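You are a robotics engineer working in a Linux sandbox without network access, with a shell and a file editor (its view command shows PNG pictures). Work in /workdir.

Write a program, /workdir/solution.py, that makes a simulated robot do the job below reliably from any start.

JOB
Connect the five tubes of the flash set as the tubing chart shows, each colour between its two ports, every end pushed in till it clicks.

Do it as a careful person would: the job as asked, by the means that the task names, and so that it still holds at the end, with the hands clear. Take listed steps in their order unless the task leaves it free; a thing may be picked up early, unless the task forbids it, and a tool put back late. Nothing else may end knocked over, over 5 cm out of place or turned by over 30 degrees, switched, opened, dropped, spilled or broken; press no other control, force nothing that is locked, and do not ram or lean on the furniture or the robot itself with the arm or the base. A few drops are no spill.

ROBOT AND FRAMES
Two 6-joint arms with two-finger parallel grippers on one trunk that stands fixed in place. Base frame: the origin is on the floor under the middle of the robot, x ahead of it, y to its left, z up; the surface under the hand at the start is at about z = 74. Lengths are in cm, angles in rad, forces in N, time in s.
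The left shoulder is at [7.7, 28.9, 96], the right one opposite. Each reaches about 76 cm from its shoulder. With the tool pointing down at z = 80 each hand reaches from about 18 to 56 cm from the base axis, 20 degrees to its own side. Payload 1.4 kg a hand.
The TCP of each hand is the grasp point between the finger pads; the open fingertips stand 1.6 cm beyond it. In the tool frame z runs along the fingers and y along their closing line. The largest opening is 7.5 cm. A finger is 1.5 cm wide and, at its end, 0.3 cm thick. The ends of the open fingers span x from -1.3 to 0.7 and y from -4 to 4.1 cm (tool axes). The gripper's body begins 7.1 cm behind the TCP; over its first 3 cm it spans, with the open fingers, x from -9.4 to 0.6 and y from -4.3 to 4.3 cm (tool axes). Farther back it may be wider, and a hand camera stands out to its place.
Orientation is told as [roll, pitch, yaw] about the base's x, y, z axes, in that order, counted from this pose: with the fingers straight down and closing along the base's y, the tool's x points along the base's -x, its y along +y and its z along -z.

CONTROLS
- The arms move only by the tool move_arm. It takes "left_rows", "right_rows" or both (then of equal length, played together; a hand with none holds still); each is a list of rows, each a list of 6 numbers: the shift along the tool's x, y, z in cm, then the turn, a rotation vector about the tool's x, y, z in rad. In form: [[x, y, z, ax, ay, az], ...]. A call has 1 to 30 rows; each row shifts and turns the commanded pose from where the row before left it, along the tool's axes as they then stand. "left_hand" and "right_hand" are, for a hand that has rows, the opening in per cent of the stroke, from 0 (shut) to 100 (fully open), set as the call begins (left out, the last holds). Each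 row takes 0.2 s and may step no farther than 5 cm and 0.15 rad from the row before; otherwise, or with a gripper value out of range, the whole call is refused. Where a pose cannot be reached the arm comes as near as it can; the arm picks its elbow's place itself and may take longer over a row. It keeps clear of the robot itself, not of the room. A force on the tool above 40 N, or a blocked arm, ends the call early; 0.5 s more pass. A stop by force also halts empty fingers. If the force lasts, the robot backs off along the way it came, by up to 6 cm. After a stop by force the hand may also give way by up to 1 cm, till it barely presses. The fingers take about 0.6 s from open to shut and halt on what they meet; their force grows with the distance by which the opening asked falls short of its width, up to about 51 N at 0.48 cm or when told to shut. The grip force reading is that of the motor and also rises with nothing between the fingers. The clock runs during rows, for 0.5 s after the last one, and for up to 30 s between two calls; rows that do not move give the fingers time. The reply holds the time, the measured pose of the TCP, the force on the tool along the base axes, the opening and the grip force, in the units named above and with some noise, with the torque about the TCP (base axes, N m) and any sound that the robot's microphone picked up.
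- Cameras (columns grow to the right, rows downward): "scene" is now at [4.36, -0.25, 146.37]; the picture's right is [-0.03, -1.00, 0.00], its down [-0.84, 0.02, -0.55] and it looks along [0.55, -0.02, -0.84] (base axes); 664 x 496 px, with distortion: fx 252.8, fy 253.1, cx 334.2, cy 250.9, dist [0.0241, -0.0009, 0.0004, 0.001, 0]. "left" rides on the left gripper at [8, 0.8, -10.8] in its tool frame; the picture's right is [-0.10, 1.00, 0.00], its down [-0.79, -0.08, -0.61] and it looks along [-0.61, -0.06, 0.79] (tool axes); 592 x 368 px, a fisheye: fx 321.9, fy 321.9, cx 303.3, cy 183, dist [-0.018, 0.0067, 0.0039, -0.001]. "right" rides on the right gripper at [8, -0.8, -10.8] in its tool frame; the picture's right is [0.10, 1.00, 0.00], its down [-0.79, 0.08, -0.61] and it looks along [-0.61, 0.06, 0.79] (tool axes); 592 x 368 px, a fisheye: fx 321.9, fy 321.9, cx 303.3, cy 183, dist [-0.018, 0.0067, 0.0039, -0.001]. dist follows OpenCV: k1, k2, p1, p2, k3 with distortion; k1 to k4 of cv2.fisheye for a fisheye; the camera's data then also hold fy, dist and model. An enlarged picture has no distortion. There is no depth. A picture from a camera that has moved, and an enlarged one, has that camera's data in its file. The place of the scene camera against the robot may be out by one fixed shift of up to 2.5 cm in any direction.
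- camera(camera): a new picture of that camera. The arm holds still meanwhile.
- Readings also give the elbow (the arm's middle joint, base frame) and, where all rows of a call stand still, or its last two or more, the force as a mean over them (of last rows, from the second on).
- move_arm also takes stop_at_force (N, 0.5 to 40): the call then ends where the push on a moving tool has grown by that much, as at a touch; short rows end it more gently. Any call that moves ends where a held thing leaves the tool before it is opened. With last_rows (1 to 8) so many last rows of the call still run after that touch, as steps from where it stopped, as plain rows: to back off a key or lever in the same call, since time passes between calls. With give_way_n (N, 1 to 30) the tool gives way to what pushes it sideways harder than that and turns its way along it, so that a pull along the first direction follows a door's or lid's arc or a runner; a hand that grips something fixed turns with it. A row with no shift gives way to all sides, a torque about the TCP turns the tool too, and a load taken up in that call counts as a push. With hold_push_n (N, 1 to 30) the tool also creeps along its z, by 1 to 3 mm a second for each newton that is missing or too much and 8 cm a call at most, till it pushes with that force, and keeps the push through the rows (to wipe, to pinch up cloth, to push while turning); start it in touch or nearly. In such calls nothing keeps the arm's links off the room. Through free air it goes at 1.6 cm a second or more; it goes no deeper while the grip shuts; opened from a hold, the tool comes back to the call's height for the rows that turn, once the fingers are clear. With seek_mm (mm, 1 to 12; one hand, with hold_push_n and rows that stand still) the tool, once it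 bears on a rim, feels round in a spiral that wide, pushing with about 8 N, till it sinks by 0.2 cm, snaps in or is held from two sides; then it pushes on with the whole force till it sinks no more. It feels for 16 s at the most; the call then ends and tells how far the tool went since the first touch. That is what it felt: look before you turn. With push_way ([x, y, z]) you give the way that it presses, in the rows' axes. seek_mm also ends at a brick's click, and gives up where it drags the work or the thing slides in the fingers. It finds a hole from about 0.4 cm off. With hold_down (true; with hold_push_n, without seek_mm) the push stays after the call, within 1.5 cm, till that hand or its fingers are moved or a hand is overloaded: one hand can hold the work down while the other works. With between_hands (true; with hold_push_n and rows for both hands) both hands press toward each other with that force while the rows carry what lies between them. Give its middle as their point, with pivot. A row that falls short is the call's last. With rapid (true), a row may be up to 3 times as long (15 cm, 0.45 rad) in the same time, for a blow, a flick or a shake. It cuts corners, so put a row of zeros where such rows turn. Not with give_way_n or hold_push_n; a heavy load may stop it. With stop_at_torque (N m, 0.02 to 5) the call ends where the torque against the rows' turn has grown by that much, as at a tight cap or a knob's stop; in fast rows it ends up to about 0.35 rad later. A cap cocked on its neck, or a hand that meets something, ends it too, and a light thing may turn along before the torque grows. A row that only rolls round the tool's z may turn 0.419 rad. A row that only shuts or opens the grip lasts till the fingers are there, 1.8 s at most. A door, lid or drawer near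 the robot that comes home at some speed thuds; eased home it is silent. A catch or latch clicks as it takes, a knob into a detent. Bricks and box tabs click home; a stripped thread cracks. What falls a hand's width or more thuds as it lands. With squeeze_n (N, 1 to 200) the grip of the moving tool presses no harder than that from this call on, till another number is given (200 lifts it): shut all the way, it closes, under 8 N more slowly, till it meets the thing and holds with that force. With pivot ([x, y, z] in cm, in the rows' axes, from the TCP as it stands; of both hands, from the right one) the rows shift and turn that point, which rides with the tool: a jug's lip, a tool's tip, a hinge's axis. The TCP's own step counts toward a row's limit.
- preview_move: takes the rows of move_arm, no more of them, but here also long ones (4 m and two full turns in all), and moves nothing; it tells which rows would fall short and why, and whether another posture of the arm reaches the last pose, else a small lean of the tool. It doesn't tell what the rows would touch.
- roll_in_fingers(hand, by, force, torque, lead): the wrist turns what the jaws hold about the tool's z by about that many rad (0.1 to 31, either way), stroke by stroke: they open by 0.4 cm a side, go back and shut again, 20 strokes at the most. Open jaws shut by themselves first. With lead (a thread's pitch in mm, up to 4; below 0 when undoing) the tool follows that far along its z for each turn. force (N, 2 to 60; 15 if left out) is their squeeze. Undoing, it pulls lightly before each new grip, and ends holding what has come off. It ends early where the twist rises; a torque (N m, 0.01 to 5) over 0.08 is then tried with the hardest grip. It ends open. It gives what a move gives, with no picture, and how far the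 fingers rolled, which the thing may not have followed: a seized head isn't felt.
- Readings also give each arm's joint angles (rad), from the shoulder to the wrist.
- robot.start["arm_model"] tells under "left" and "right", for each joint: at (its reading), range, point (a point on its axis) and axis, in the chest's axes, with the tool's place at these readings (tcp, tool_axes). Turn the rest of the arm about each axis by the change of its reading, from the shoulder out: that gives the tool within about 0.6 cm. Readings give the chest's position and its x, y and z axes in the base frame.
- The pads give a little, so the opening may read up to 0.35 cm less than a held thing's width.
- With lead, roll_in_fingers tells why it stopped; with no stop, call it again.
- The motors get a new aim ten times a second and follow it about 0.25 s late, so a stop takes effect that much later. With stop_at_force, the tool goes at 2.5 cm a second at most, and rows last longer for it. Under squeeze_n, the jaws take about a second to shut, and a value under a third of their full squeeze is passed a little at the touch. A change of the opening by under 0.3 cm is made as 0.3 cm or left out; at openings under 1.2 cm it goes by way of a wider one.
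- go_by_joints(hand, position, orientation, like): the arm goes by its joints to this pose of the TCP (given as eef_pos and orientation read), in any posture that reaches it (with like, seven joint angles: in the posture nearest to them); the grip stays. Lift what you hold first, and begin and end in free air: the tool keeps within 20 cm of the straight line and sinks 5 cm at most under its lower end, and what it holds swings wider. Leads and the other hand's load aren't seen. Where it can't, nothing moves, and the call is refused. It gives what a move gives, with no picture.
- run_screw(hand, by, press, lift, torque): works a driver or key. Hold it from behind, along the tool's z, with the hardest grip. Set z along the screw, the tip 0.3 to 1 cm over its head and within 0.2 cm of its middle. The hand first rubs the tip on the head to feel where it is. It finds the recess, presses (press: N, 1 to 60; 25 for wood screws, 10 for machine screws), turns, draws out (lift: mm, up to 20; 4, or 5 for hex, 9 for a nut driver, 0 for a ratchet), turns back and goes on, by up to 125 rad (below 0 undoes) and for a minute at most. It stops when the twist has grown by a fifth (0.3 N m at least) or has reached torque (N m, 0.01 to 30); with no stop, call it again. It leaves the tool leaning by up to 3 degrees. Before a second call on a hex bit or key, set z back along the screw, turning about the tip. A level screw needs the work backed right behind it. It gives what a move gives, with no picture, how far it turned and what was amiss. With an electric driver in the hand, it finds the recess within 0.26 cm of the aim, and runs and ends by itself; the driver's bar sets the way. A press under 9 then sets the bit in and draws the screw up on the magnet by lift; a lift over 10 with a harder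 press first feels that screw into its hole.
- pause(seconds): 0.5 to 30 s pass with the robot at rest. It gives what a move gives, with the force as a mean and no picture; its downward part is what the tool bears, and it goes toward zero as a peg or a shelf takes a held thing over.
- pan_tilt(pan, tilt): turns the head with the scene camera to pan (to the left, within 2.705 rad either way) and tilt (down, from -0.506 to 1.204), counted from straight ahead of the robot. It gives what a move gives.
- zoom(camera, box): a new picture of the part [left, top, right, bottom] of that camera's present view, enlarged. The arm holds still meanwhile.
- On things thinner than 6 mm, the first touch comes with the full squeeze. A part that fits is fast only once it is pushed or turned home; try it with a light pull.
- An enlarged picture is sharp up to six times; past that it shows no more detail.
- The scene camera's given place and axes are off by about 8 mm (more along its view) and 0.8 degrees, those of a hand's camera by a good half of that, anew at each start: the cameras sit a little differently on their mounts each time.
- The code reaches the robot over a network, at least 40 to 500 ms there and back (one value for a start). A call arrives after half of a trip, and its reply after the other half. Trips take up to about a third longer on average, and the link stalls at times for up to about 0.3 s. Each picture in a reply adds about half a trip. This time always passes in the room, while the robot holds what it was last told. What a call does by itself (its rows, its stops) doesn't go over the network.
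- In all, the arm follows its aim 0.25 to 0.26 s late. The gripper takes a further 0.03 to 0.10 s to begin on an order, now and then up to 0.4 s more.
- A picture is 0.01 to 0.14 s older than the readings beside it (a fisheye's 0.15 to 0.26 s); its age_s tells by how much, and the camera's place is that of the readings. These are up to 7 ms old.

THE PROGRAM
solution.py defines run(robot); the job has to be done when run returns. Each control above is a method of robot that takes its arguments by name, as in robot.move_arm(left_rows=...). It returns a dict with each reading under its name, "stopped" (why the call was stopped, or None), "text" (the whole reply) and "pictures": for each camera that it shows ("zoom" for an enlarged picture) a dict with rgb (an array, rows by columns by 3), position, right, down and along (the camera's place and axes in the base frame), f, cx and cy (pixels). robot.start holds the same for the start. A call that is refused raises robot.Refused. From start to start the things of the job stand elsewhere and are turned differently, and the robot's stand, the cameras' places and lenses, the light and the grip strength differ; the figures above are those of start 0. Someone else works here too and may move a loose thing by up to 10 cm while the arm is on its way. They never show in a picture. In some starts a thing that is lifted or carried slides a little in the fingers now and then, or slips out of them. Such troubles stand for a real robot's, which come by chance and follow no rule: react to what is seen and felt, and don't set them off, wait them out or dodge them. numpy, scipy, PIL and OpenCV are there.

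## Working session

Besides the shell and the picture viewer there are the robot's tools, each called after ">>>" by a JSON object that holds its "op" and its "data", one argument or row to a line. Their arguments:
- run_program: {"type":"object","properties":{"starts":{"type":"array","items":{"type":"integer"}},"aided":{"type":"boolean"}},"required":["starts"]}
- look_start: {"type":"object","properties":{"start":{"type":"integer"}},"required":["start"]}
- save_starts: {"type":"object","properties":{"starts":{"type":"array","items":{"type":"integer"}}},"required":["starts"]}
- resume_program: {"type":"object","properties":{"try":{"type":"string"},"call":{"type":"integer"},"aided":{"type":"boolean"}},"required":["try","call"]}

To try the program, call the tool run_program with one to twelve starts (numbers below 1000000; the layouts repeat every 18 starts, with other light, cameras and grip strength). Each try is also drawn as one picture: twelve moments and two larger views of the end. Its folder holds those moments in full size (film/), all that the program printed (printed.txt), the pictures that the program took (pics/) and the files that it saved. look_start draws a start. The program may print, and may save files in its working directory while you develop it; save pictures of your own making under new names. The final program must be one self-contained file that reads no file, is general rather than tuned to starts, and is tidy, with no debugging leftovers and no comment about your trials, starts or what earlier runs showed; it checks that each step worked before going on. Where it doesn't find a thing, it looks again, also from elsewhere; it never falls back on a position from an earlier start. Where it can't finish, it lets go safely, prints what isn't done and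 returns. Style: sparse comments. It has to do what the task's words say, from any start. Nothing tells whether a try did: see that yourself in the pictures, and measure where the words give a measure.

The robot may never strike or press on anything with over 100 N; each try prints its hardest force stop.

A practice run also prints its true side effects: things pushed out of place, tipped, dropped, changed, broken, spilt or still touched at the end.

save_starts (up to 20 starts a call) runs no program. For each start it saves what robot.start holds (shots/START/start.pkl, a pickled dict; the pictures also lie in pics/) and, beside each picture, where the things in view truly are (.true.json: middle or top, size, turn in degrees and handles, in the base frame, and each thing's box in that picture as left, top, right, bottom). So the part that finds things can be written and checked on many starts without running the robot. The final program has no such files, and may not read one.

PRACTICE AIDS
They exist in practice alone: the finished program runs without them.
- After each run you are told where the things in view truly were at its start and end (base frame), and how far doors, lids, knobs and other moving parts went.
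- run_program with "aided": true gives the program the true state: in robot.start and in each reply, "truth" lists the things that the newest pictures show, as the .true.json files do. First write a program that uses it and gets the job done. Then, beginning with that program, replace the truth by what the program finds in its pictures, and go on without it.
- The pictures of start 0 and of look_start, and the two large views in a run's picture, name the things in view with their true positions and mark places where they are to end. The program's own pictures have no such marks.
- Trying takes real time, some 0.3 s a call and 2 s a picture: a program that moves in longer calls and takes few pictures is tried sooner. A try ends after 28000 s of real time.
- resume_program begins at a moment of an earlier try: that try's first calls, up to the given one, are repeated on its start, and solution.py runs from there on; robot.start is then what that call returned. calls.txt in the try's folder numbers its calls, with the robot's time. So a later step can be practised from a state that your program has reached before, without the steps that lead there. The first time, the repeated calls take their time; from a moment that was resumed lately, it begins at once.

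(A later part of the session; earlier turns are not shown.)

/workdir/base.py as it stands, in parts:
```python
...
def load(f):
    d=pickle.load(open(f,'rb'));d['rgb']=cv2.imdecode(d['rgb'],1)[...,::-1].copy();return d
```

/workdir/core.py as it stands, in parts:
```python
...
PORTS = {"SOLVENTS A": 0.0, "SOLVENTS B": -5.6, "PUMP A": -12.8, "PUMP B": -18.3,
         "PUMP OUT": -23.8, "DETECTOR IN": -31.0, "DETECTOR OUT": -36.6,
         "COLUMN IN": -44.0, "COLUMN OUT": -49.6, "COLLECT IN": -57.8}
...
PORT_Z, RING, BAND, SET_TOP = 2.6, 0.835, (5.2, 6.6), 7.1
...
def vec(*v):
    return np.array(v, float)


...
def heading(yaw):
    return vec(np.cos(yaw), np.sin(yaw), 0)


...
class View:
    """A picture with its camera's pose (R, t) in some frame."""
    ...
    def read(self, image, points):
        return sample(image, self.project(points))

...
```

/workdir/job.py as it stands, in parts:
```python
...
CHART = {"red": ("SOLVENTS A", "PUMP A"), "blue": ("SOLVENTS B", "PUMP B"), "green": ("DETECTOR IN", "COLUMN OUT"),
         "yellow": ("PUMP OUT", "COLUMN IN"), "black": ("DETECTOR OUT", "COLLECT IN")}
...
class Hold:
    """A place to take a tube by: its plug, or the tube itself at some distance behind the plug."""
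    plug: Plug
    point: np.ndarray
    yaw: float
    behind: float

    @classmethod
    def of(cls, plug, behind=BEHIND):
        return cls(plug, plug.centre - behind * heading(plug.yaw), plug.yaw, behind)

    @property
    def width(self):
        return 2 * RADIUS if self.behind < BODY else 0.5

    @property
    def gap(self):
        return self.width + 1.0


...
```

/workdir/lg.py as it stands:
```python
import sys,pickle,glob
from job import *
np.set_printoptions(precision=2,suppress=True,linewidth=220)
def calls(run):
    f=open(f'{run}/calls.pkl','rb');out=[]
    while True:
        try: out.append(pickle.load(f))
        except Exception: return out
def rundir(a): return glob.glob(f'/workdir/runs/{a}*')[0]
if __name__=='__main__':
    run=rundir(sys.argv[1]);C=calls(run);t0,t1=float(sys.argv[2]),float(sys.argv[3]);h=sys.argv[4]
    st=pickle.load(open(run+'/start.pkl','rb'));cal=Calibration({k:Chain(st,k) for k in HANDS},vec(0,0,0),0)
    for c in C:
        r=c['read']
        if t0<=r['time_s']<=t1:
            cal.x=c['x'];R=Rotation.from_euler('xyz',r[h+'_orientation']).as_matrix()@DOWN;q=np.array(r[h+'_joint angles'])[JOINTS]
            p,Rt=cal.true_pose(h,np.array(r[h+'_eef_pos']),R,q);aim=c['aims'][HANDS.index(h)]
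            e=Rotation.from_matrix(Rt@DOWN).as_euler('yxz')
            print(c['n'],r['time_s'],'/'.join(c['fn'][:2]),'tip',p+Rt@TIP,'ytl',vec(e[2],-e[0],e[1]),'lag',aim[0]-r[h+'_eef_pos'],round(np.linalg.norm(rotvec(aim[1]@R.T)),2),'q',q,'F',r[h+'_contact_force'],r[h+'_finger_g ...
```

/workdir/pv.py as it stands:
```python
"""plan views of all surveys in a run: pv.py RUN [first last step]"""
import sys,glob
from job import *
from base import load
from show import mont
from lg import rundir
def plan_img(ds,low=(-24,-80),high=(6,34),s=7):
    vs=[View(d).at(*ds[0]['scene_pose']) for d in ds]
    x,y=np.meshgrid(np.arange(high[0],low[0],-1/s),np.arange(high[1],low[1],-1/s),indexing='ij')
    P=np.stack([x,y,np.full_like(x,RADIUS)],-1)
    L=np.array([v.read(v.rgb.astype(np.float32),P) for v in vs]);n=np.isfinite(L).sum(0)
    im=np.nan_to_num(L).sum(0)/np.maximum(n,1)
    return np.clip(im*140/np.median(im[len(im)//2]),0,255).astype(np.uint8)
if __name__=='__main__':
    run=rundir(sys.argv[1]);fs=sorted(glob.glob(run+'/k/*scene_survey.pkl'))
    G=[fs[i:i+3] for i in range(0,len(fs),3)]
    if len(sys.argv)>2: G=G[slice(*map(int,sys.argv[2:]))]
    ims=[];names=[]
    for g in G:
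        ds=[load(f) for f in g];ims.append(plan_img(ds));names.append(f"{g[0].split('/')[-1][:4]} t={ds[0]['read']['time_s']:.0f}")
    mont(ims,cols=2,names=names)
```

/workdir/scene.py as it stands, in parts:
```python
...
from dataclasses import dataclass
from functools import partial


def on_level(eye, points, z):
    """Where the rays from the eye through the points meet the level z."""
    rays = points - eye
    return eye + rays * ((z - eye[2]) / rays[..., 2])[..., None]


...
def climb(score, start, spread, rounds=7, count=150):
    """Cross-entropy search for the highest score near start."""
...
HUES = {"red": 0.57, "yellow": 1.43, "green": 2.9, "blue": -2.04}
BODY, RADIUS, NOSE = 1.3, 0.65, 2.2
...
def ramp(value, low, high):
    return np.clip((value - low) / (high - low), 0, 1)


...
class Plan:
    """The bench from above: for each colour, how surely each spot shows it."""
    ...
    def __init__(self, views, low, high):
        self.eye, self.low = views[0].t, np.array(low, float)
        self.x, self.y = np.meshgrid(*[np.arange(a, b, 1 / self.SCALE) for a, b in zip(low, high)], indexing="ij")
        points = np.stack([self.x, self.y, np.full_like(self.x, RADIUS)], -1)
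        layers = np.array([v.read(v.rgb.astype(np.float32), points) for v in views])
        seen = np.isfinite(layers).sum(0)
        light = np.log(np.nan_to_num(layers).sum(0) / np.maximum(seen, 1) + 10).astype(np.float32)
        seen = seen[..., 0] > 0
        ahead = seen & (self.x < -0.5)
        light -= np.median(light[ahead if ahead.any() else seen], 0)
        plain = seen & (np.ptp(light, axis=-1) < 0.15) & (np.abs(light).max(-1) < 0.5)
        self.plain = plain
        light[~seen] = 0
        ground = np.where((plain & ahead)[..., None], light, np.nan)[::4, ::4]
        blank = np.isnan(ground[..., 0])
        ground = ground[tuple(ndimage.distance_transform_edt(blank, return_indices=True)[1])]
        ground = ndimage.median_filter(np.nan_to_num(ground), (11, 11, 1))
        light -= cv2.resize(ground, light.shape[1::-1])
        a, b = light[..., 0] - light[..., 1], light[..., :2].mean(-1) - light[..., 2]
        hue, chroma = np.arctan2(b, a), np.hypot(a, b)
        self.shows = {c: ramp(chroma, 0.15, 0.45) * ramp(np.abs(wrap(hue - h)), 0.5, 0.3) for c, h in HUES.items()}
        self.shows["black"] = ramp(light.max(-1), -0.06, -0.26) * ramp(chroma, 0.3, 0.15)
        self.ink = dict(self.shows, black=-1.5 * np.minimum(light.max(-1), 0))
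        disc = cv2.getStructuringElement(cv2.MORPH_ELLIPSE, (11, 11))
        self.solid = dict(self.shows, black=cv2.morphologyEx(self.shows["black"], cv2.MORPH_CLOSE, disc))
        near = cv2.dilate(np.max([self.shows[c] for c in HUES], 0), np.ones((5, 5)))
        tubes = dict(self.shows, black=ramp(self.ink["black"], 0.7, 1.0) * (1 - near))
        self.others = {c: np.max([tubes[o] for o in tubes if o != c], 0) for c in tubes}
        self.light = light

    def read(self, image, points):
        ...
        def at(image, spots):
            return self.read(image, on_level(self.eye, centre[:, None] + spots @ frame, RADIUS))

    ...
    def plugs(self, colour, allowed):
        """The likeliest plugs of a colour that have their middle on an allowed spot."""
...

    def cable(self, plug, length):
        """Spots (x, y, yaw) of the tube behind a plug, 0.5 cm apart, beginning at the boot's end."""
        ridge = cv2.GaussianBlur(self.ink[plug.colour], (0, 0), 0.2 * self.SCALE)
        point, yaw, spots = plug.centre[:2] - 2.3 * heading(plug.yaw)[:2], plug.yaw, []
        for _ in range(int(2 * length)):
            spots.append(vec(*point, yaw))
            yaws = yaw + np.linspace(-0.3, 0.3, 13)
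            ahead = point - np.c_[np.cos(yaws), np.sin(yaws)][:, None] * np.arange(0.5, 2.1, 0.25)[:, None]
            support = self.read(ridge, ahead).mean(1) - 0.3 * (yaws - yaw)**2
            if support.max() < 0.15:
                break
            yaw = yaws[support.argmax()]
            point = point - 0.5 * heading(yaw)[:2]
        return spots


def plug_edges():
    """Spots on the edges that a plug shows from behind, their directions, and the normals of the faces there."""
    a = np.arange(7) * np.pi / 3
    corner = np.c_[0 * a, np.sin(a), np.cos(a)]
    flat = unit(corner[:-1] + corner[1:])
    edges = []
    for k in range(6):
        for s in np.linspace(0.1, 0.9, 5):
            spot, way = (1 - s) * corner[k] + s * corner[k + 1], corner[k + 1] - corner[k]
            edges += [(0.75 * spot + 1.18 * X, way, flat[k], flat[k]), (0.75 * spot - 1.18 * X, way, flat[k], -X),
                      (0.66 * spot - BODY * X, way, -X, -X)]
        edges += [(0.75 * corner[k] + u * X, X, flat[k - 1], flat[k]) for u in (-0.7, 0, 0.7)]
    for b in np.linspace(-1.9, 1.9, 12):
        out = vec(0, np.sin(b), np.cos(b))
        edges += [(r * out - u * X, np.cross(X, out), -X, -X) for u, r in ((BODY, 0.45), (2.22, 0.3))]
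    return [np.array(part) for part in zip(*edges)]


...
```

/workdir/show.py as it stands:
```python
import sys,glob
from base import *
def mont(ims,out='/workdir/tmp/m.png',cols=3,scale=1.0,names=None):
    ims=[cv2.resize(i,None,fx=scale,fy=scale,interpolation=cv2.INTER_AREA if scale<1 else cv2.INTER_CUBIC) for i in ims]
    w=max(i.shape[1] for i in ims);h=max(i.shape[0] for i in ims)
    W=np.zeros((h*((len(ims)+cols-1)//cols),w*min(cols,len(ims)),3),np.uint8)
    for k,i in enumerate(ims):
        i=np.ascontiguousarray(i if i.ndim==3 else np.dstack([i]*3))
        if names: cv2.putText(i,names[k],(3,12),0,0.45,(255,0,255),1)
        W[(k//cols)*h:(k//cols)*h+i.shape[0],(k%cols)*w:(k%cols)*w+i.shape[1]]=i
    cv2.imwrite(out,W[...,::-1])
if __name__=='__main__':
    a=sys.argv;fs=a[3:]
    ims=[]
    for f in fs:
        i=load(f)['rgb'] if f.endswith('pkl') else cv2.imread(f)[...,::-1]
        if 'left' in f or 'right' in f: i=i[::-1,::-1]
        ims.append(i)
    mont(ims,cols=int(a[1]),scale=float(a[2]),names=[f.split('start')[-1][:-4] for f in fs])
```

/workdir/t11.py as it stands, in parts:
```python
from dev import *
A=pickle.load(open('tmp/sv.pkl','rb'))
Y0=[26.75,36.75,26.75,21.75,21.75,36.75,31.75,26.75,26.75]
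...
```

View /workdir/tmp/a.png

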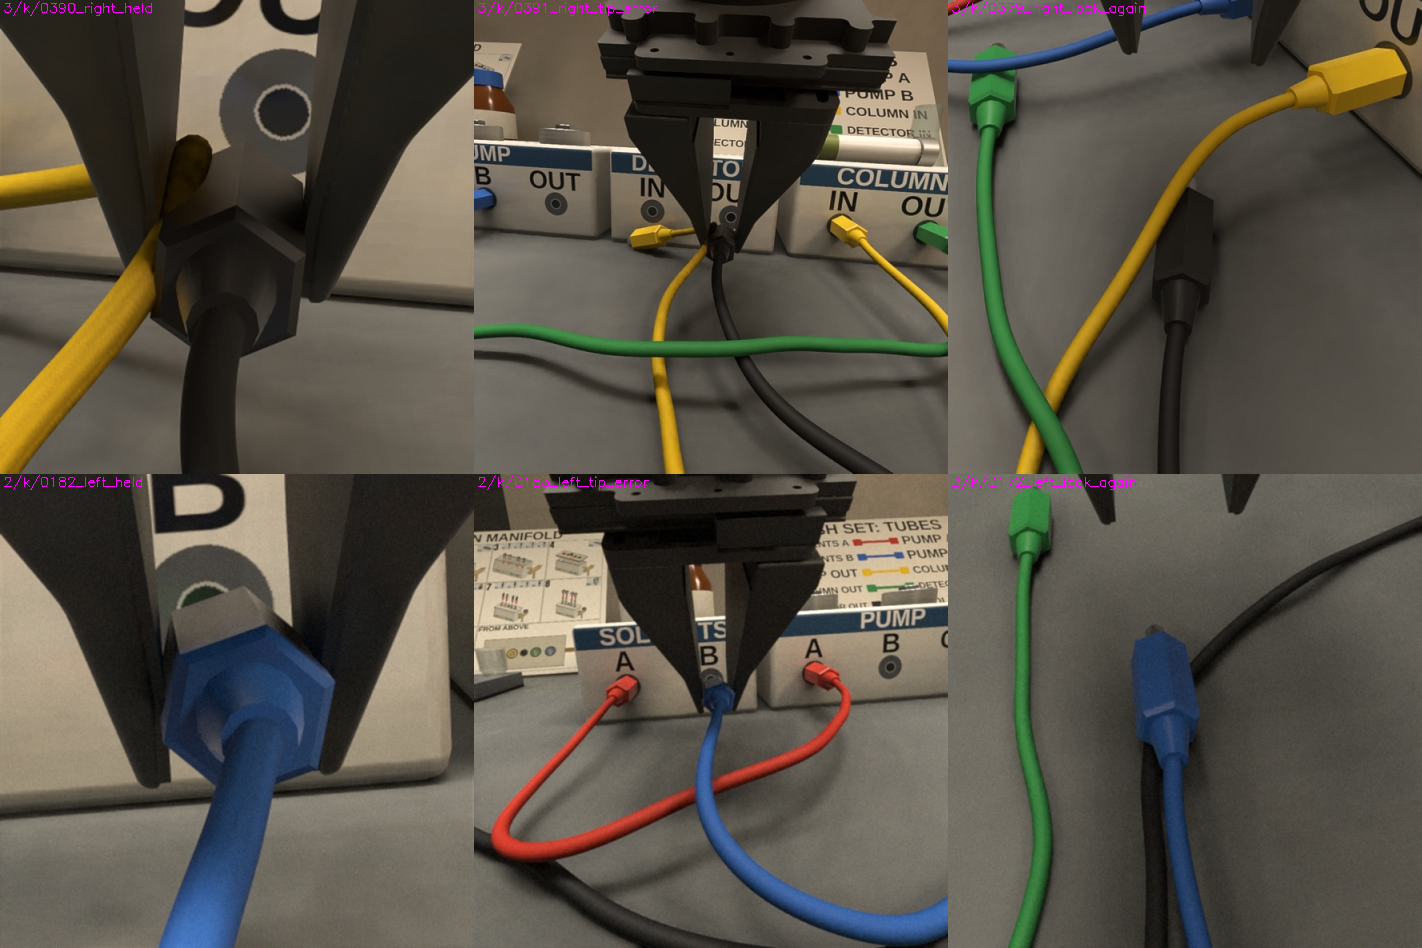

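View /workdir/tmp/m.png

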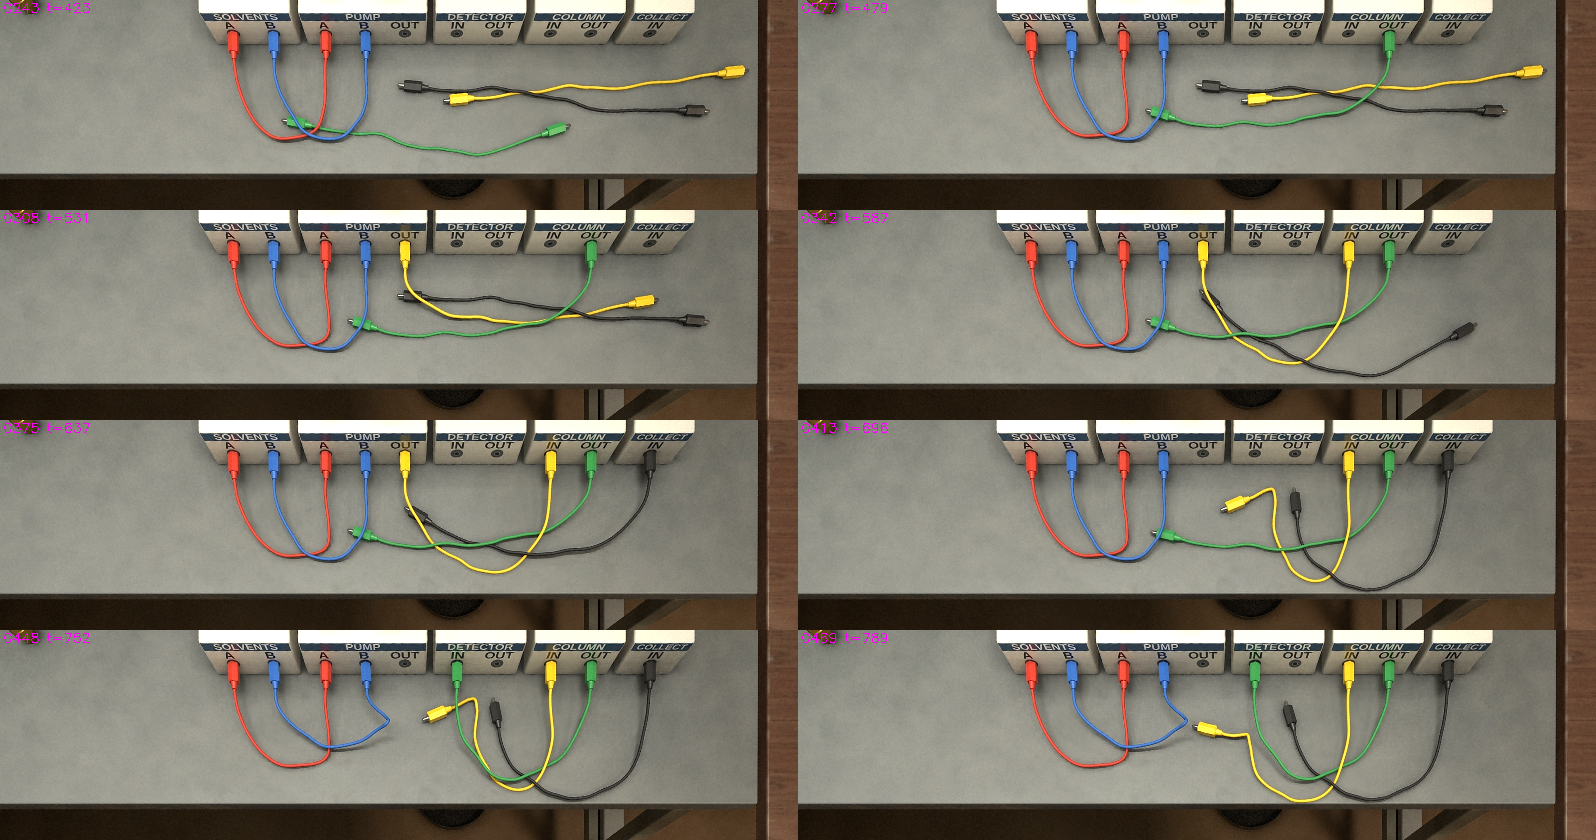

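```bash
cd /workdir && cat > hs.py <<'E'
import sys,glob
from lg import *
for run in sorted(sum([glob.glob(f'runs/{a}*') for a in sys.argv[1:]],[])):
    C=calls(run);out=[];last=None
    for c in C:
        r=c['read'];h=r.get('heard')
        if h and r['time_s']!=last and not(h=='snap' and c['fn'][0]=='push'): out.append(f"{r['time_s']:.0f}:{c['n']}:{'/'.join(c['fn'][:2])}:{h}")
        last=r['time_s']
    print(run,out)
E
python hs.py 011; python lg.py 011_start0 255 282 right | cut -c1-130,175-230; ls runs/011_start0/film runs/011_start0/k | tail -8; python lg.py 011_start3 728 750 right | cut -c1-130,165-230
```

```text
runs/011_start0 []
runs/011_start2 ['1493:781:carry/shift:pop']
runs/011_start3 ['660:389:carry/connect:pop']
runs/011_start4 []
130 258.0 take/shift tip [ -5.38 -47.56   6.2 ] ytl [ 1.91  0.2  -0.  ] lag [-0.12 -0.16 -0.2 ] 0.01 q [ 0.28  0.58  1.72  0.87  1
131 258.0 look_again/take tip [ -5.38 -47.56   6.2 ] ytl [ 1.91  0.2  -0.  ] lag [-0.12 -0.16 -0.2 ] 0.01 q [ 0.28  0.58  1.72  0.
132 259.9 take/shift tip [ -5.15 -47.56   2.28] ytl [ 1.91  0.2  -0.  ] lag [-0.07 -0.06 -0.18] 0.0 q [ 0.28  0.67  1.75  0.76  1.
133 261.0 take/shift tip [ -5.28 -47.56   2.06] ytl [ 1.92  0.2  -0.  ] lag [ 0.01 -0.1  -0.1 ] 0.0 q [ 0.28  0.67  1.76  0.75  1.
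134 262.9 take/shift tip [ -5.21 -47.5    0.89] ytl [ 1.92  0.2  -0.  ] lag [-0.07 -0.16 -0.13] 0.0 q [ 0.28  0.7   1.77  0.71  1.
135 264.3 take/shift tip [ -5.21 -47.56   0.7 ] ytl [ 1.92  0.2  -0.  ] lag [-0.08 -0.17 -0.16] 0.0 q [ 0.28  0.7   1.77  0.7   1.
136 265.6 take/shift tip [ -5.34 -47.63   0.5 ] ytl [ 1.92  0.2  -0.  ] lag [ 0.05 -0.1  -0.18] 0.0 q [ 0.28  0.71  1.78  0.7   1.
137 266.9 take/shift tip [ -5.33 -47.6    0.22] ytl [1.92 0.2  0.  ] lag [ 0.04 -0.13 -0.12] 0.0 q [ 0.28  0.72  1.77  0.7   1.4  
138 268.3 take/shift tip [ -5.34 -47.63   0.18] ytl [1.92 0.2  0.  ] lag [ 0.04 -0.1  -0.3 ] 0.0 q [ 0.28  0.72  1.77  0.7   1.4  
139 270.0 take/shift tip [ -5.35 -47.6    0.17] ytl [1.92 0.2  0.01] lag [ 0.04 -0.13 -0.3 ] 0.01 q [ 0.28  0.72  1.76  0.7   1.4 
140 273.8 carry/shift tip [ -7.71 -56.31   1.97] ytl [ 1.6   0.27 -0.04] lag [-0.81 -1.49 -0.13] 0.08 q [ 0.03  0.55  1.99  0.6   
141 275.5 put_down/shift tip [ -7.44 -56.32   0.61] ytl [ 1.6   0.26 -0.04] lag [-1.08 -1.48 -0.22] 0.08 q [ 0.03  0.58  2.    0.5
142 277.2 put_down/shift tip [ -7.78 -56.6    0.48] ytl [ 1.6   0.25 -0.03] lag [-0.75 -1.22 -0.1 ] 0.06 q [ 0.03  0.58  2.    0.5
143 278.8 run tip [ -7.77 -56.12   8.41] ytl [ 1.59  0.21 -0.  ] lag [-0.   -0.46  0.1 ] 0.01 q [ 0.06  0.43  1.87  0.86  1.39 -1.
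0509_scene_survey.pkl
0510_scene_survey.pkl
0512_right_look_again.pkl
0522_right_held.pkl
0523_right_tip_error.pkl
0539_scene_survey.pkl
0540_scene_survey.pkl
0541_scene_survey.pkl
435 728.8 push/connect tip [ -2.05 -31.07   2.53] ytl [-0.03  0.9   0.  ] lag [-0.44  0.13 -0.21] 0.04 q [ 0.63  0.59  2.2  -0.45 34  
436 730.2 push/connect tip [ -1.79 -31.1    2.73] ytl [-0.03  0.9   0.  ] lag [-0.19  0.25  0.1 ] 0.02 q [ 0.62  0.59  2.19 -0.45 .34  
437 731.8 push/connect tip [ -1.67 -31.18   2.6 ] ytl [-0.03  0.9   0.  ] lag [0.68 0.45 1.01] 0.04 q [ 0.62  0.59  2.19 -0.45  2.  
438 733.4 push/connect tip [ -1.53 -31.15   2.72] ytl [-0.03  0.9   0.01] lag [1.4  0.53 1.71] 0.08 q [ 0.62  0.59  2.19 -0.45  2.  
439 735.0 push/connect tip [ -1.4  -31.16   2.76] ytl [-0.03  0.9   0.01] lag [2.09 0.6  2.53] 0.12 q [ 0.61  0.59  2.18 -0.45  2.4  
440 736.4 push/connect tip [ -1.27 -31.22   2.79] ytl [-0.03  0.9   0.01] lag [2.63 0.69 3.22] 0.16 q [ 0.61  0.59  2.18 -0.44  2.  
441 738.0 push/connect tip [ -1.14 -31.21   2.88] ytl [-0.03  0.9   0.01] lag [3.2  0.68 3.9 ] 0.2 q [ 0.61  0.6   2.17 -0.44  2.0 
442 739.4 push/connect tip [ -1.03 -31.21   2.91] ytl [-0.03  0.9   0.  ] lag [3.6  0.7  4.45] 0.23 q [ 0.61  0.6   2.16 -0.43  2.34  
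443 740.6 push/connect tip [ -0.61 -31.24   2.75] ytl [-0.03  0.97 -0.01] lag [3.32 0.73 4.47] 0.23 q [ 0.62  0.62  2.19 -0.55  2.4 snap 
444 742.8 push/connect tip [ -1.03 -31.13   2.47] ytl [-0.02  0.9  -0.01] lag [-0.67  0.2  -0.18] 0.04 q [ 0.61  0.61  2.16 -0.44 34  
445 744.4 connect/run tip [ -1.08 -31.11   2.39] ytl [-0.02  0.89 -0.01] lag [-0.64  0.18 -0.1 ] 0.03 q [ 0.61  0.61  2.16 -0.43  4  
446 745.6 run tip [ -0.6  -31.22   8.89] ytl [-0.03  0.93  0.  ] lag [-0.42  0.11 -0.38] 0.04 q [ 0.61  0.43  2.13 -0.26  2.07  0.
```

```bash
cd /workdir && cat > t19.py <<'E'
import sys,glob
from job import *
from base import load
np.set_printoptions(precision=2,suppress=True,linewidth=220)
col={p:c for c,ps in CHART.items() for p in ps}
for run in sorted(sum([glob.glob(f'runs/{a}*') for a in sys.argv[1:]],[])):
    fs=sorted(glob.glob(run+'/k/*scene_survey.pkl'))
    for g in (fs[-3:],fs[-6:-3]):
        ds=[load(f) for f in g];vs=[View(d).at(*ds[0]['scene_pose']) for d in ds]
        plan=Plan(vs,(-24,-80),(5,34));out=[]
        for p in PORTS:
            f=partial(plan.likeness,col[p],z=PORT_Z)
            x,s=climb(f,[-BODY,PORTS[p],0],(.2,.1,.05),6,200)
            out.append([x[0]+BODY,x[1]-PORTS[p],x[2],s])
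        print(run);print(np.array(out).T)
E
python t19.py 011
```

```text
runs/011_start0
[[ 0.06  0.07  0.79  0.12  0.05  0.07  0.05  0.07 -0.11  0.13]
 [-0.01  0.01  0.22  0.02  0.01 -0.04  0.   -0.03  0.07 -0.  ]
 [-0.01  0.02 -0.17  0.01 -0.   -0.01 -0.01 -0.01 -0.02 -0.  ]
 [ 0.93  0.96  0.01  0.96  0.93  0.97  0.86  0.9   0.96  0.85]]
runs/011_start0
[[ 0.07  0.07  0.61  0.13  0.05  0.08  0.03  0.07 -0.12  0.18]
 [-0.01  0.01  0.09  0.02  0.01 -0.03 -0.   -0.03  0.06 -0.25]
 [-0.01  0.02 -0.04  0.01  0.    0.01 -0.01 -0.01 -0.03  0.23]
 [ 0.93  0.96  0.02  0.96  0.94  0.97  0.85  0.9   0.96  0.35]]
runs/011_start2
[[ 0.06  0.09  0.04  0.02  0.48  0.03  0.12  0.05  0.05  0.09]
 [-0.08  0.03 -0.08 -0.12 -0.06 -0.1  -0.03  0.01 -0.04  0.02]
 [ 0.06 -0.02  0.07  0.05 -0.05  0.01  0.02 -0.04 -0.03 -0.01]
 [ 0.91  0.97  0.94  0.96  0.03  0.97  0.85  0.88  0.96  0.84]]
runs/011_start2
[[ 0.06  0.1   0.03  0.04  0.49  0.02  0.11  0.05  0.03  0.12]
 [-0.09  0.03 -0.08 -0.12 -0.11 -0.06 -0.18  0.02 -0.05  0.  ]
 [ 0.05 -0.02  0.08  0.05  0.06  0.03  0.17 -0.04 -0.04 -0.01]
 [ 0.92  0.97  0.95  0.96  0.03  0.97  0.34  0.89  0.96  0.83]]
runs/011_start3
[[ 0.05  0.07  0.05 -0.05  0.06 -0.13  0.02  0.05  0.02  0.08]
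 [-0.04 -0.07 -0.03 -0.08 -0.07  0.04  0.   -0.02 -0.01  0.02]
 [ 0.03  0.04 -0.    0.07  0.01 -0.   -0.02  0.01 -0.05 -0.02]
 [ 0.93  0.97  0.94  0.97  0.93  0.96  0.88  0.86  0.96  0.84]]
runs/011_start3
[[ 0.09  0.06  0.08 -0.05  0.74 -0.15  0.02  0.05  0.1   0.08]
 [-0.03 -0.08 -0.03 -0.08  0.04  0.04 -0.02 -0.03 -0.01  0.01]
 [ 0.03  0.04 -0.    0.08 -0.02 -0.   -0.01  0.01 -0.03 -0.02]
 [ 0.93  0.97  0.94  0.97  0.02  0.96  0.87  0.86  0.96  0.85]]
runs/011_start4
[[ 0.07  0.08  0.08  0.03  0.03  0.03  0.03  0.07  0.03  0.1 ]
 [ 0.01 -0.02  0.02  0.04  0.    0.05  0.01 -0.   -0.07 -0.03]
 [ 0.02 -0.02  0.01  0.02 -0.02  0.   -0.02 -0.01 -0.06 -0.01]
 [ 0.93  0.96  0.96  0.97  0.92  0.97  0.85  0.89  0.95  0.86]]
runs/011_start4
[[ 0.07  0.02  0.09  0.04  0.04  0.05  0.11  0.07  0.03  0.09]
 [ 0.01 -0.03  0.02  0.04  0.   -0.02 -0.02 -0.01 -0.08 -0.03]
 [ 0.02 -0.03  0.    0.02 -0.02  0.03  0.03 -0.01 -0.06 -0.01]
 [ 0.93  0.95  0.95  0.97  0.93  0.97  0.32  0.9   0.95  0.86]]
```

```bash
cd /workdir && cp core.py tmp/core_v2.py && cp scene.py tmp/scene_v2.py && cp job.py tmp/job_v2.py && python - <<'E'
s=open('scene.py').read()
s=s.replace('''from functools import partial
''','''from functools import partial
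from scipy.sparse import coo_matrix, csgraph
''')
s=s.replace('''    yaw: float
    score: float = 1.0
''','''    yaw: float
    score: float = 1.0  # 0 for an end that does not show; it then stands for the last spot seen
    cable: np.ndarray = None
''')
s=s.replace('''        tubes = dict(self.shows, black=ramp(self.ink["black"], 0.7, 1.0) * (1 - near))
        self.others = {c: np.max([tubes[o] for o in tubes if o != c], 0) for c in tubes}
        self.light = light
''','''        self.tubes = dict(self.shows, black=ramp(self.ink["black"], 0.7, 1.0) * (1 - near))
        self.others = {c: np.max([self.tubes[o] for o in self.tubes if o != c], 0) for c in self.tubes}
''')
i=s.index('    def cable(self, plug, length):');j=s.index('def plug_edges')
s=s[:i]+'''    def trace(self, colour, allowed, start=None, end=None):
        """Spots (x, y, yaw back) 0.5 cm apart along a tube from start, up to end or as far as it shows."""
        own = (cv2.GaussianBlur(self.tubes[colour], (0, 0), 0.12 * self.SCALE) * allowed)[::2, ::2].ravel()
        cost = 1 / (0.02 + own**2 + 0.12 * self.others[colour][::2, ::2].ravel())
        spots = np.c_[self.x[::2, ::2].ravel(), self.y[::2, ::2].ravel()]
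        cell = np.arange(len(own)).reshape(self.x[::2, ::2].shape)
        a = np.r_[cell[:-1, :-1], cell[:-1, :-1], cell[:-1, :-1], cell[1:, :-1]].ravel()
        b = np.r_[cell[1:, :-1], cell[:-1, 1:], cell[1:, 1:], cell[:-1, 1:]].ravel()
        graph = coo_matrix(((cost[a] + cost[b]) / 2 * np.linalg.norm(spots[a] - spots[b], axis=1), (a, b)), (len(own),) * 2)

        def nearest(point):
            return np.linalg.norm(spots - point[:2], axis=1).argmin()

        first = own.argmax() if start is None else nearest(start)
        total, before = csgraph.dijkstra(graph, False, first, return_predecessors=True)
        path = [np.argmax(np.where((own > 0.6) & (total < 110), total, -1)) if end is None else nearest(end)]
        while before[path[-1]] >= 0:
            path.append(before[path[-1]])
        if len(path) < 15 or end is None and own[path[0]] < 0.6:
            return np.zeros((0, 3))
        line = ndimage.gaussian_filter1d(spots[path[::-1]], 1.5, 0, mode="nearest")
        run = np.r_[0, np.linalg.norm(np.diff(line, axis=0), axis=1).cumsum()]
        line = np.transpose([np.interp(np.arange(0, run[-1], 0.5), run, part) for part in line.T])
        back = -ndimage.gaussian_filter1d(line, 1.2, 0, order=1, mode="nearest")
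        return np.c_[line, np.arctan2(back[:, 1], back[:, 0])]

    def lying_over(self, colour, line):
        """The colours that hide parts of a line on a tube or plug."""
        line = np.linspace(line[:-1, :2], line[1:, :2], 3, endpoint=False).reshape(-1, 2)
        hidden = self.read(cv2.dilate(self.shows[colour], np.ones((3, 3))), line) < 0.45
        return {c for c, image in self.tubes.items() if c != colour and (hidden & (self.read(image, line) > 0.6)).any()}


'''+s[j:]
open('scene.py','w').write(s)
E
cat > t20.py <<'E'
"""trace test on initial layouts or on the surveys of a run"""
import sys,glob,pickle,time
from job import *
from base import load
from show import mont
from lg import rundir
def views():
    if sys.argv[1]=='L':
        for vs,tr in pickle.load(open('tmp/sv.pkl','rb')): yield vs,set()
    else:
        fs=sorted(glob.glob(rundir(sys.argv[1])+'/k/*scene_survey.pkl'));G=[fs[i:i+3] for i in range(0,len(fs),3)]
        for g in G[slice(*map(int,sys.argv[2:]))]:
            ds=[load(f) for f in g];yield [View(d).at(*ds[0]['scene_pose']) for d in ds],ds[0]['filled']
ims=[];names=[]
for vs,filled in views():
    plan=Plan(vs,(-24,-80),(5,34));low,high,s=(-24,-80),(6,34),7
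    x,y=np.meshgrid(np.arange(high[0],low[0],-1/s),np.arange(high[1],low[1],-1/s),indexing='ij')
    L=np.array([v.read(v.rgb.astype(np.float32),np.stack([x,y,np.full_like(x,RADIUS)],-1)) for v in vs]);n=np.isfinite(L).sum(0)
    im=np.nan_to_num(L).sum(0)/np.maximum(n,1);im=np.ascontiguousarray(np.clip(im*140/np.median(im[len(im)//2]),0,255).astype(np.uint8))
    beside=(plan.y>3.8)|(plan.y<-62.4);free=(plan.x>-18.8)&(plan.y>-74.2)&((plan.x<-.3)|beside);txt=''
    t0=time.time()
    for c,ports in CHART.items():
        ends=[on_level(plan.eye,vec(-3.6,PORTS[p],PORT_Z),RADIUS) for p in ports if p in filled]
        seats=[on_level(plan.eye,vec(-1.3,PORTS[p],PORT_Z),RADIUS) for p in ports if p in filled];ok=free.copy()
        for q in seats: ok&=np.hypot(plan.x-q[0],plan.y-q[1])>2.2
        P=[p for p in plan.plugs(c,ok) if p.score>.6][:2-len(ends)]
        ends+=[p.centre-2.3*heading(p.yaw) for p in P]
        line=plan.trace(c,free,*ends)
        over=plan.lying_over(c,line)
        for p in P: over|=plan.lying_over(c,p.centre+np.arange(-2.3,1.3,.5)[:,None]*heading(p.yaw))
        txt+=f"{c[:3]}{len(line)/2:.0f}<{','.join(o[:3] for o in over)} "
        for q in line[::2]: cv2.circle(im,(int((high[1]-q[1])*s),int((high[0]-q[0])*s)),1,(255,255,255),-1)
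    ims.append(im);names.append(txt);cv2.putText(im,txt,(3,200),0,.5,(255,255,0),1)
print(time.time()-t0)
mont(ims,cols=2)
E
python t20.py L
```

```text
0.8813488483428955
```

View /workdir/tmp/m.png

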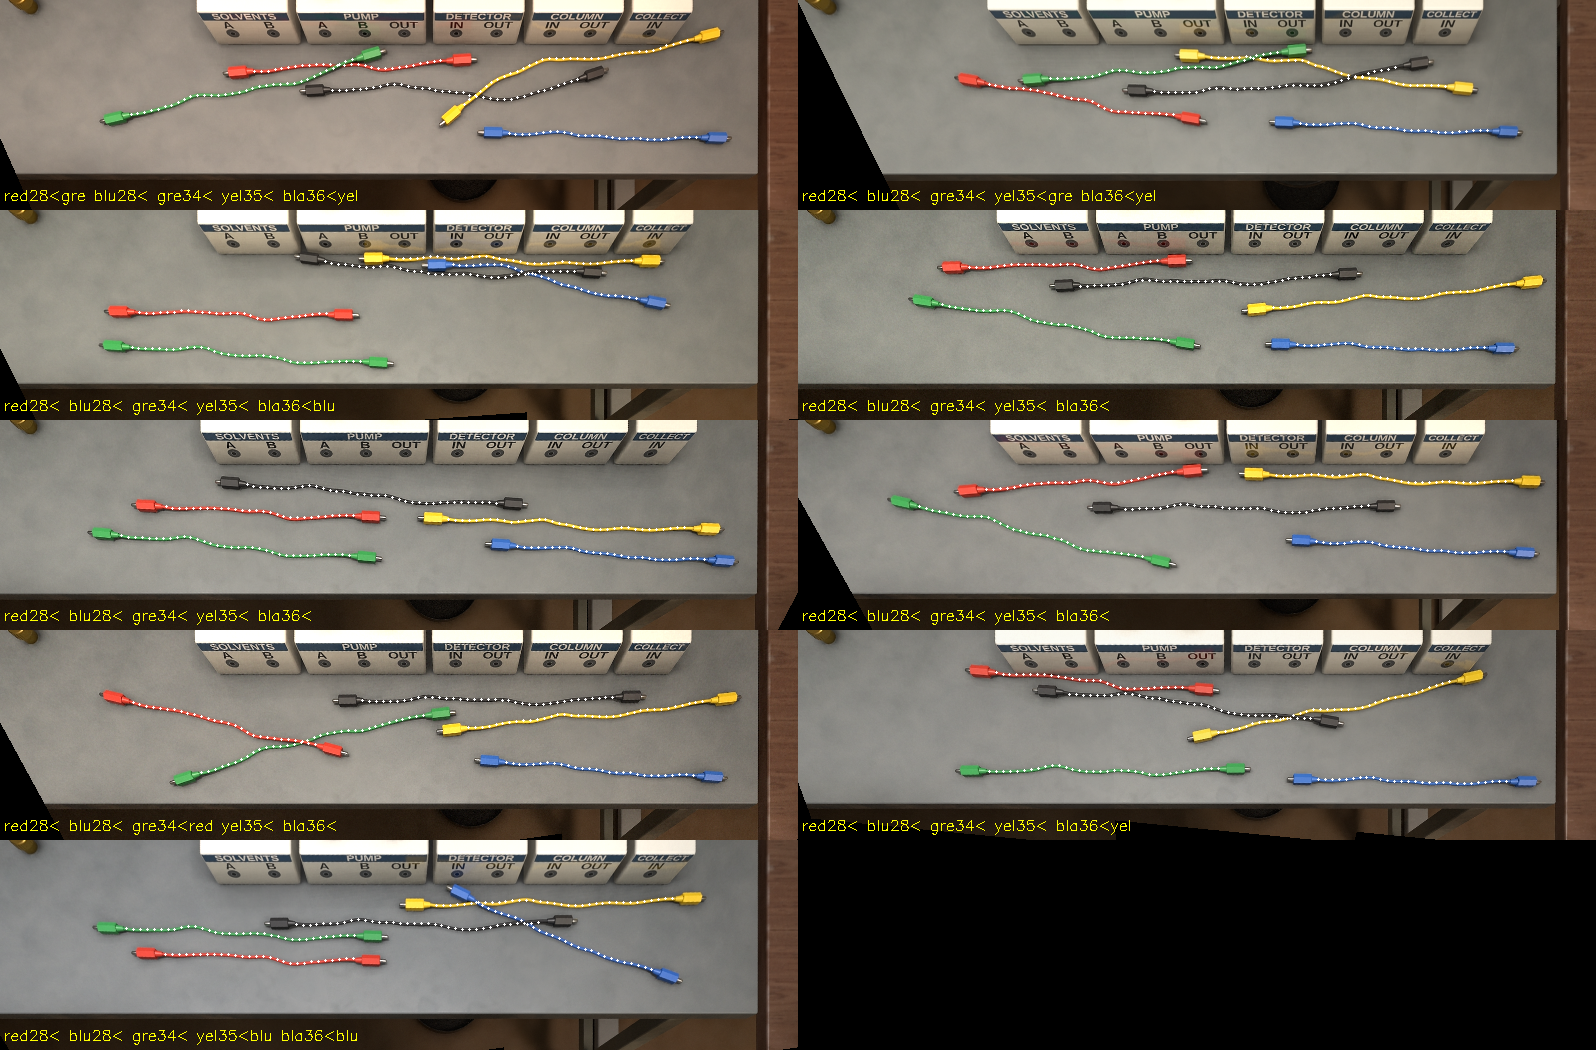

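```bash
cd /workdir && cat > t21.py <<'E'
from job import *
import pickle
from show import mont
A=pickle.load(open('tmp/sv.pkl','rb'));ims=[]
for s,cx,cy in [(0,-7.7,-34),(1,-4.8,-45),(7,-6.5,-37),(2,-3,-42),(8,-5.8,-42),(2,-2.5,-28)]:
    vs=A[s][0];plan=Plan(vs,(-24,-80),(5,34));k=30
    x,y=np.meshgrid(np.arange(cx+2.5,cx-2.5,-1/k),np.arange(cy+7,cy-7,-1/k),indexing='ij');P=np.stack([x,y,np.full_like(x,RADIUS)],-1)
    L=np.array([v.read(v.rgb.astype(np.float32),P) for v in vs]);n=np.isfinite(L).sum(0)
    im=np.nan_to_num(L).sum(0)/np.maximum(n,1);ims.append(np.clip(im*140/np.median(im),0,255).astype(np.uint8))
    ims.append((255*np.dstack([plan.read(plan.shows['yellow'],P),plan.read(plan.shows['black'],P),plan.read(plan.shows['blue'],P)])).astype(np.uint8))
    ims.append(np.clip(100*plan.read(plan.ink['black'],P),0,255).astype(np.uint8))
mont(ims,cols=3)
E
python t21.py
```

```text
(no output)
```

View /workdir/tmp/m.png

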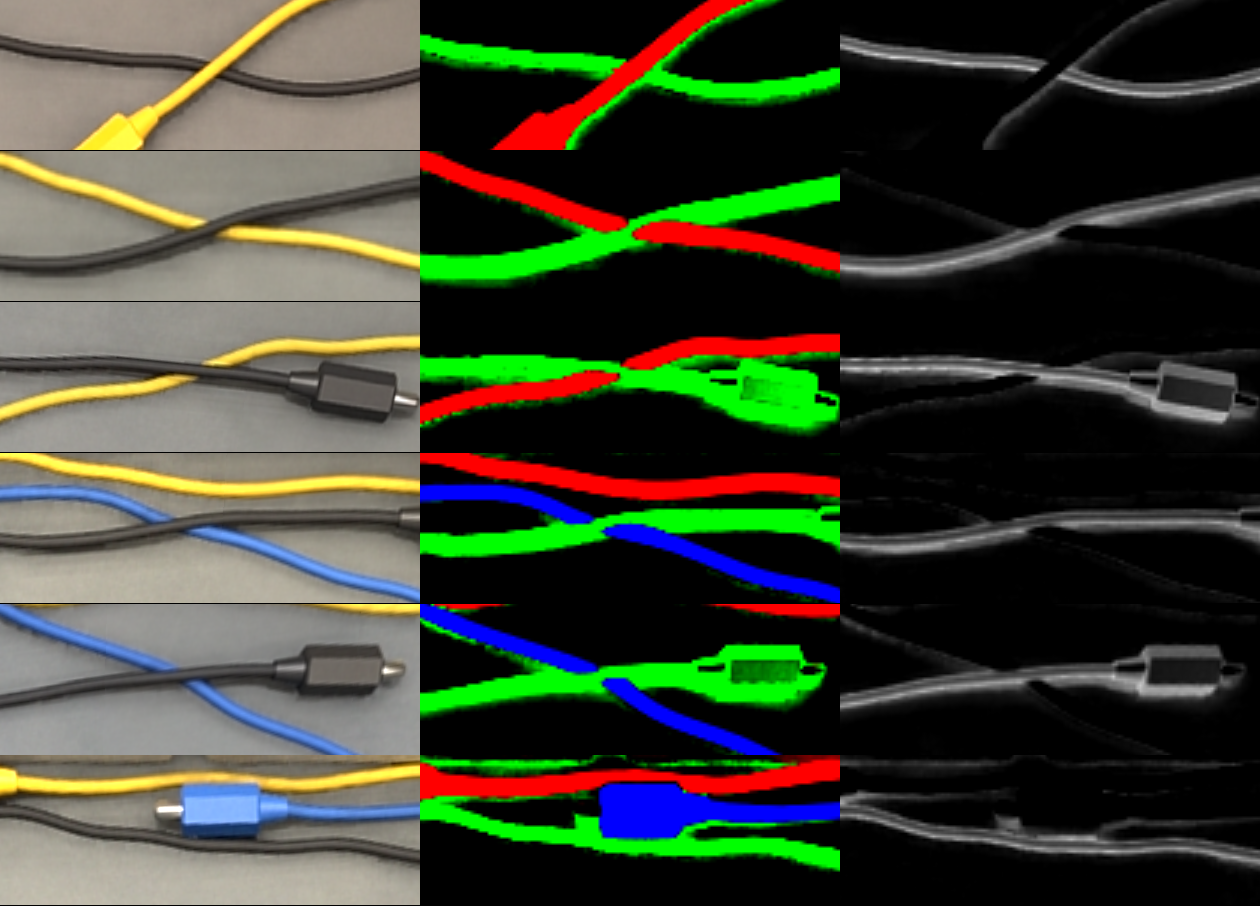

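```bash
cd /workdir && python - <<'E'
s=open('scene.py').read()
s=s.replace('''        self.tubes = dict(self.shows, black=ramp(self.ink["black"], 0.7, 1.0) * (1 - near))
        self.others = {c: np.max([self.tubes[o] for o in self.tubes if o != c], 0) for c in self.tubes}
''','''        sure = dict(self.shows, black=ramp(self.ink["black"], 0.7, 1.0) * (1 - near))
        self.others = {c: np.max([sure[o] for o in sure if o != c], 0) for c in sure}
        dark = ramp(self.ink["black"], 0.35, 0.8)
        self.tubes = dict({c: self.shows[c] * (1 - dark) for c in HUES}, black=dark)
''')
s=s.replace('''        hidden = self.read(cv2.dilate(self.shows[colour], np.ones((3, 3))), line) < 0.45
''','''        hidden = self.read(self.tubes[colour], line) < 0.35
''').replace("line[1:, :2], 3, endpoint","line[1:, :2], 4, endpoint")
open('scene.py','w').write(s)
E
sed -i 's/ims.append(im);names.append(txt)/print(txt);ims.append(im);names.append(txt)/' t20.py; python t20.py L; python t20.py 011_start2 2 26 2
```

```text
red28<yel,gre blu28< gre34< yel35< bla36<yel 
red28< blu28< gre34< yel35<bla,gre bla36< 
red28< blu28<bla gre34< yel35< bla36< 
red28< blu28< gre34< yel35< bla36< 
red28< blu28< gre34< yel35< bla36< 
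red28< blu28< gre34< yel35< bla36< 
red28< blu28< gre34<yel,red yel35< bla36< 
red28< blu28< gre34< yel35<bla bla36< 
red28< blu28<bla gre34< yel35<blu bla36< 
1.714231252670288
red30< blu28<bla gre34< yel35< bla41<red 
red30< blu28<yel,bla gre34< yel35<bla bla14< 
red30<bla,blu blu28<yel,bla gre34< yel36< bla8< 
red29<blu blu28<yel,bla gre34< yel36<blu bla36< 
red29<bla,blu blu32<yel gre34< yel37< bla36<yel 
red28<bla blu28< gre34<blu yel37< bla36<yel 
red29<bla,blu blu28< gre34< yel37< bla36<yel,blu 
red29<bla,blu blu30< gre34< yel38<gre bla35<yel,blu 
red29<bla,blu blu30< gre36< yel37<gre bla16<blu 
red29<bla,blu blu30< gre36< yel38<gre bla36<yel,blu 
red30<blu blu30< gre36<bla yel37<bla,gre bla38<yel 
red30<blu blu30< gre36<bla yel42<bla,gre bla37< 
1.6226177215576172
```

View /workdir/tmp/m.png

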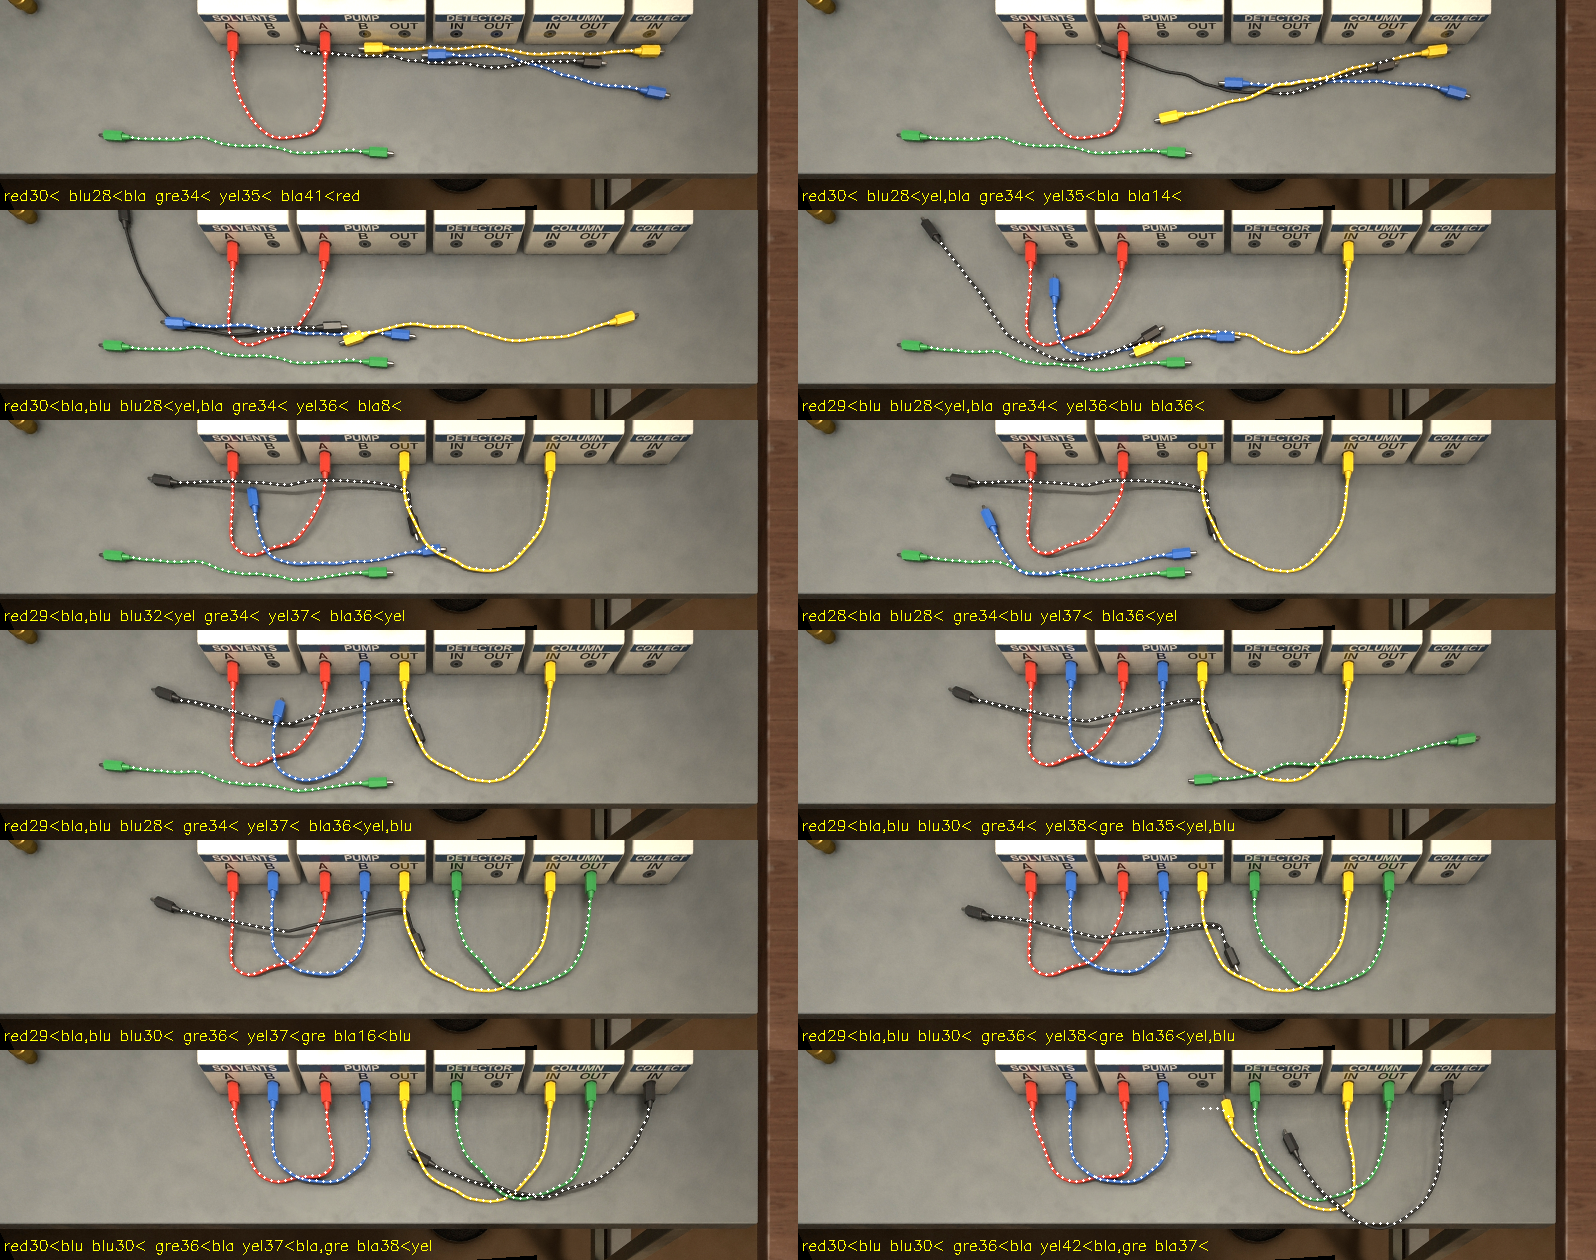

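```bash
cd /workdir && python - <<'E'
from job import *
from base import load
from show import mont
from pv import plan_img
import glob
ims=[]
for r in ('011_start2','011_start4'):
    fs=sorted(glob.glob(f'runs/{r}/k/*scene_survey.pkl'))[15:18]
    ims.append(plan_img([load(f) for f in fs],(-26,-95),(24,48),6))
mont(ims,cols=1)
E
```

```text
(no output)
```

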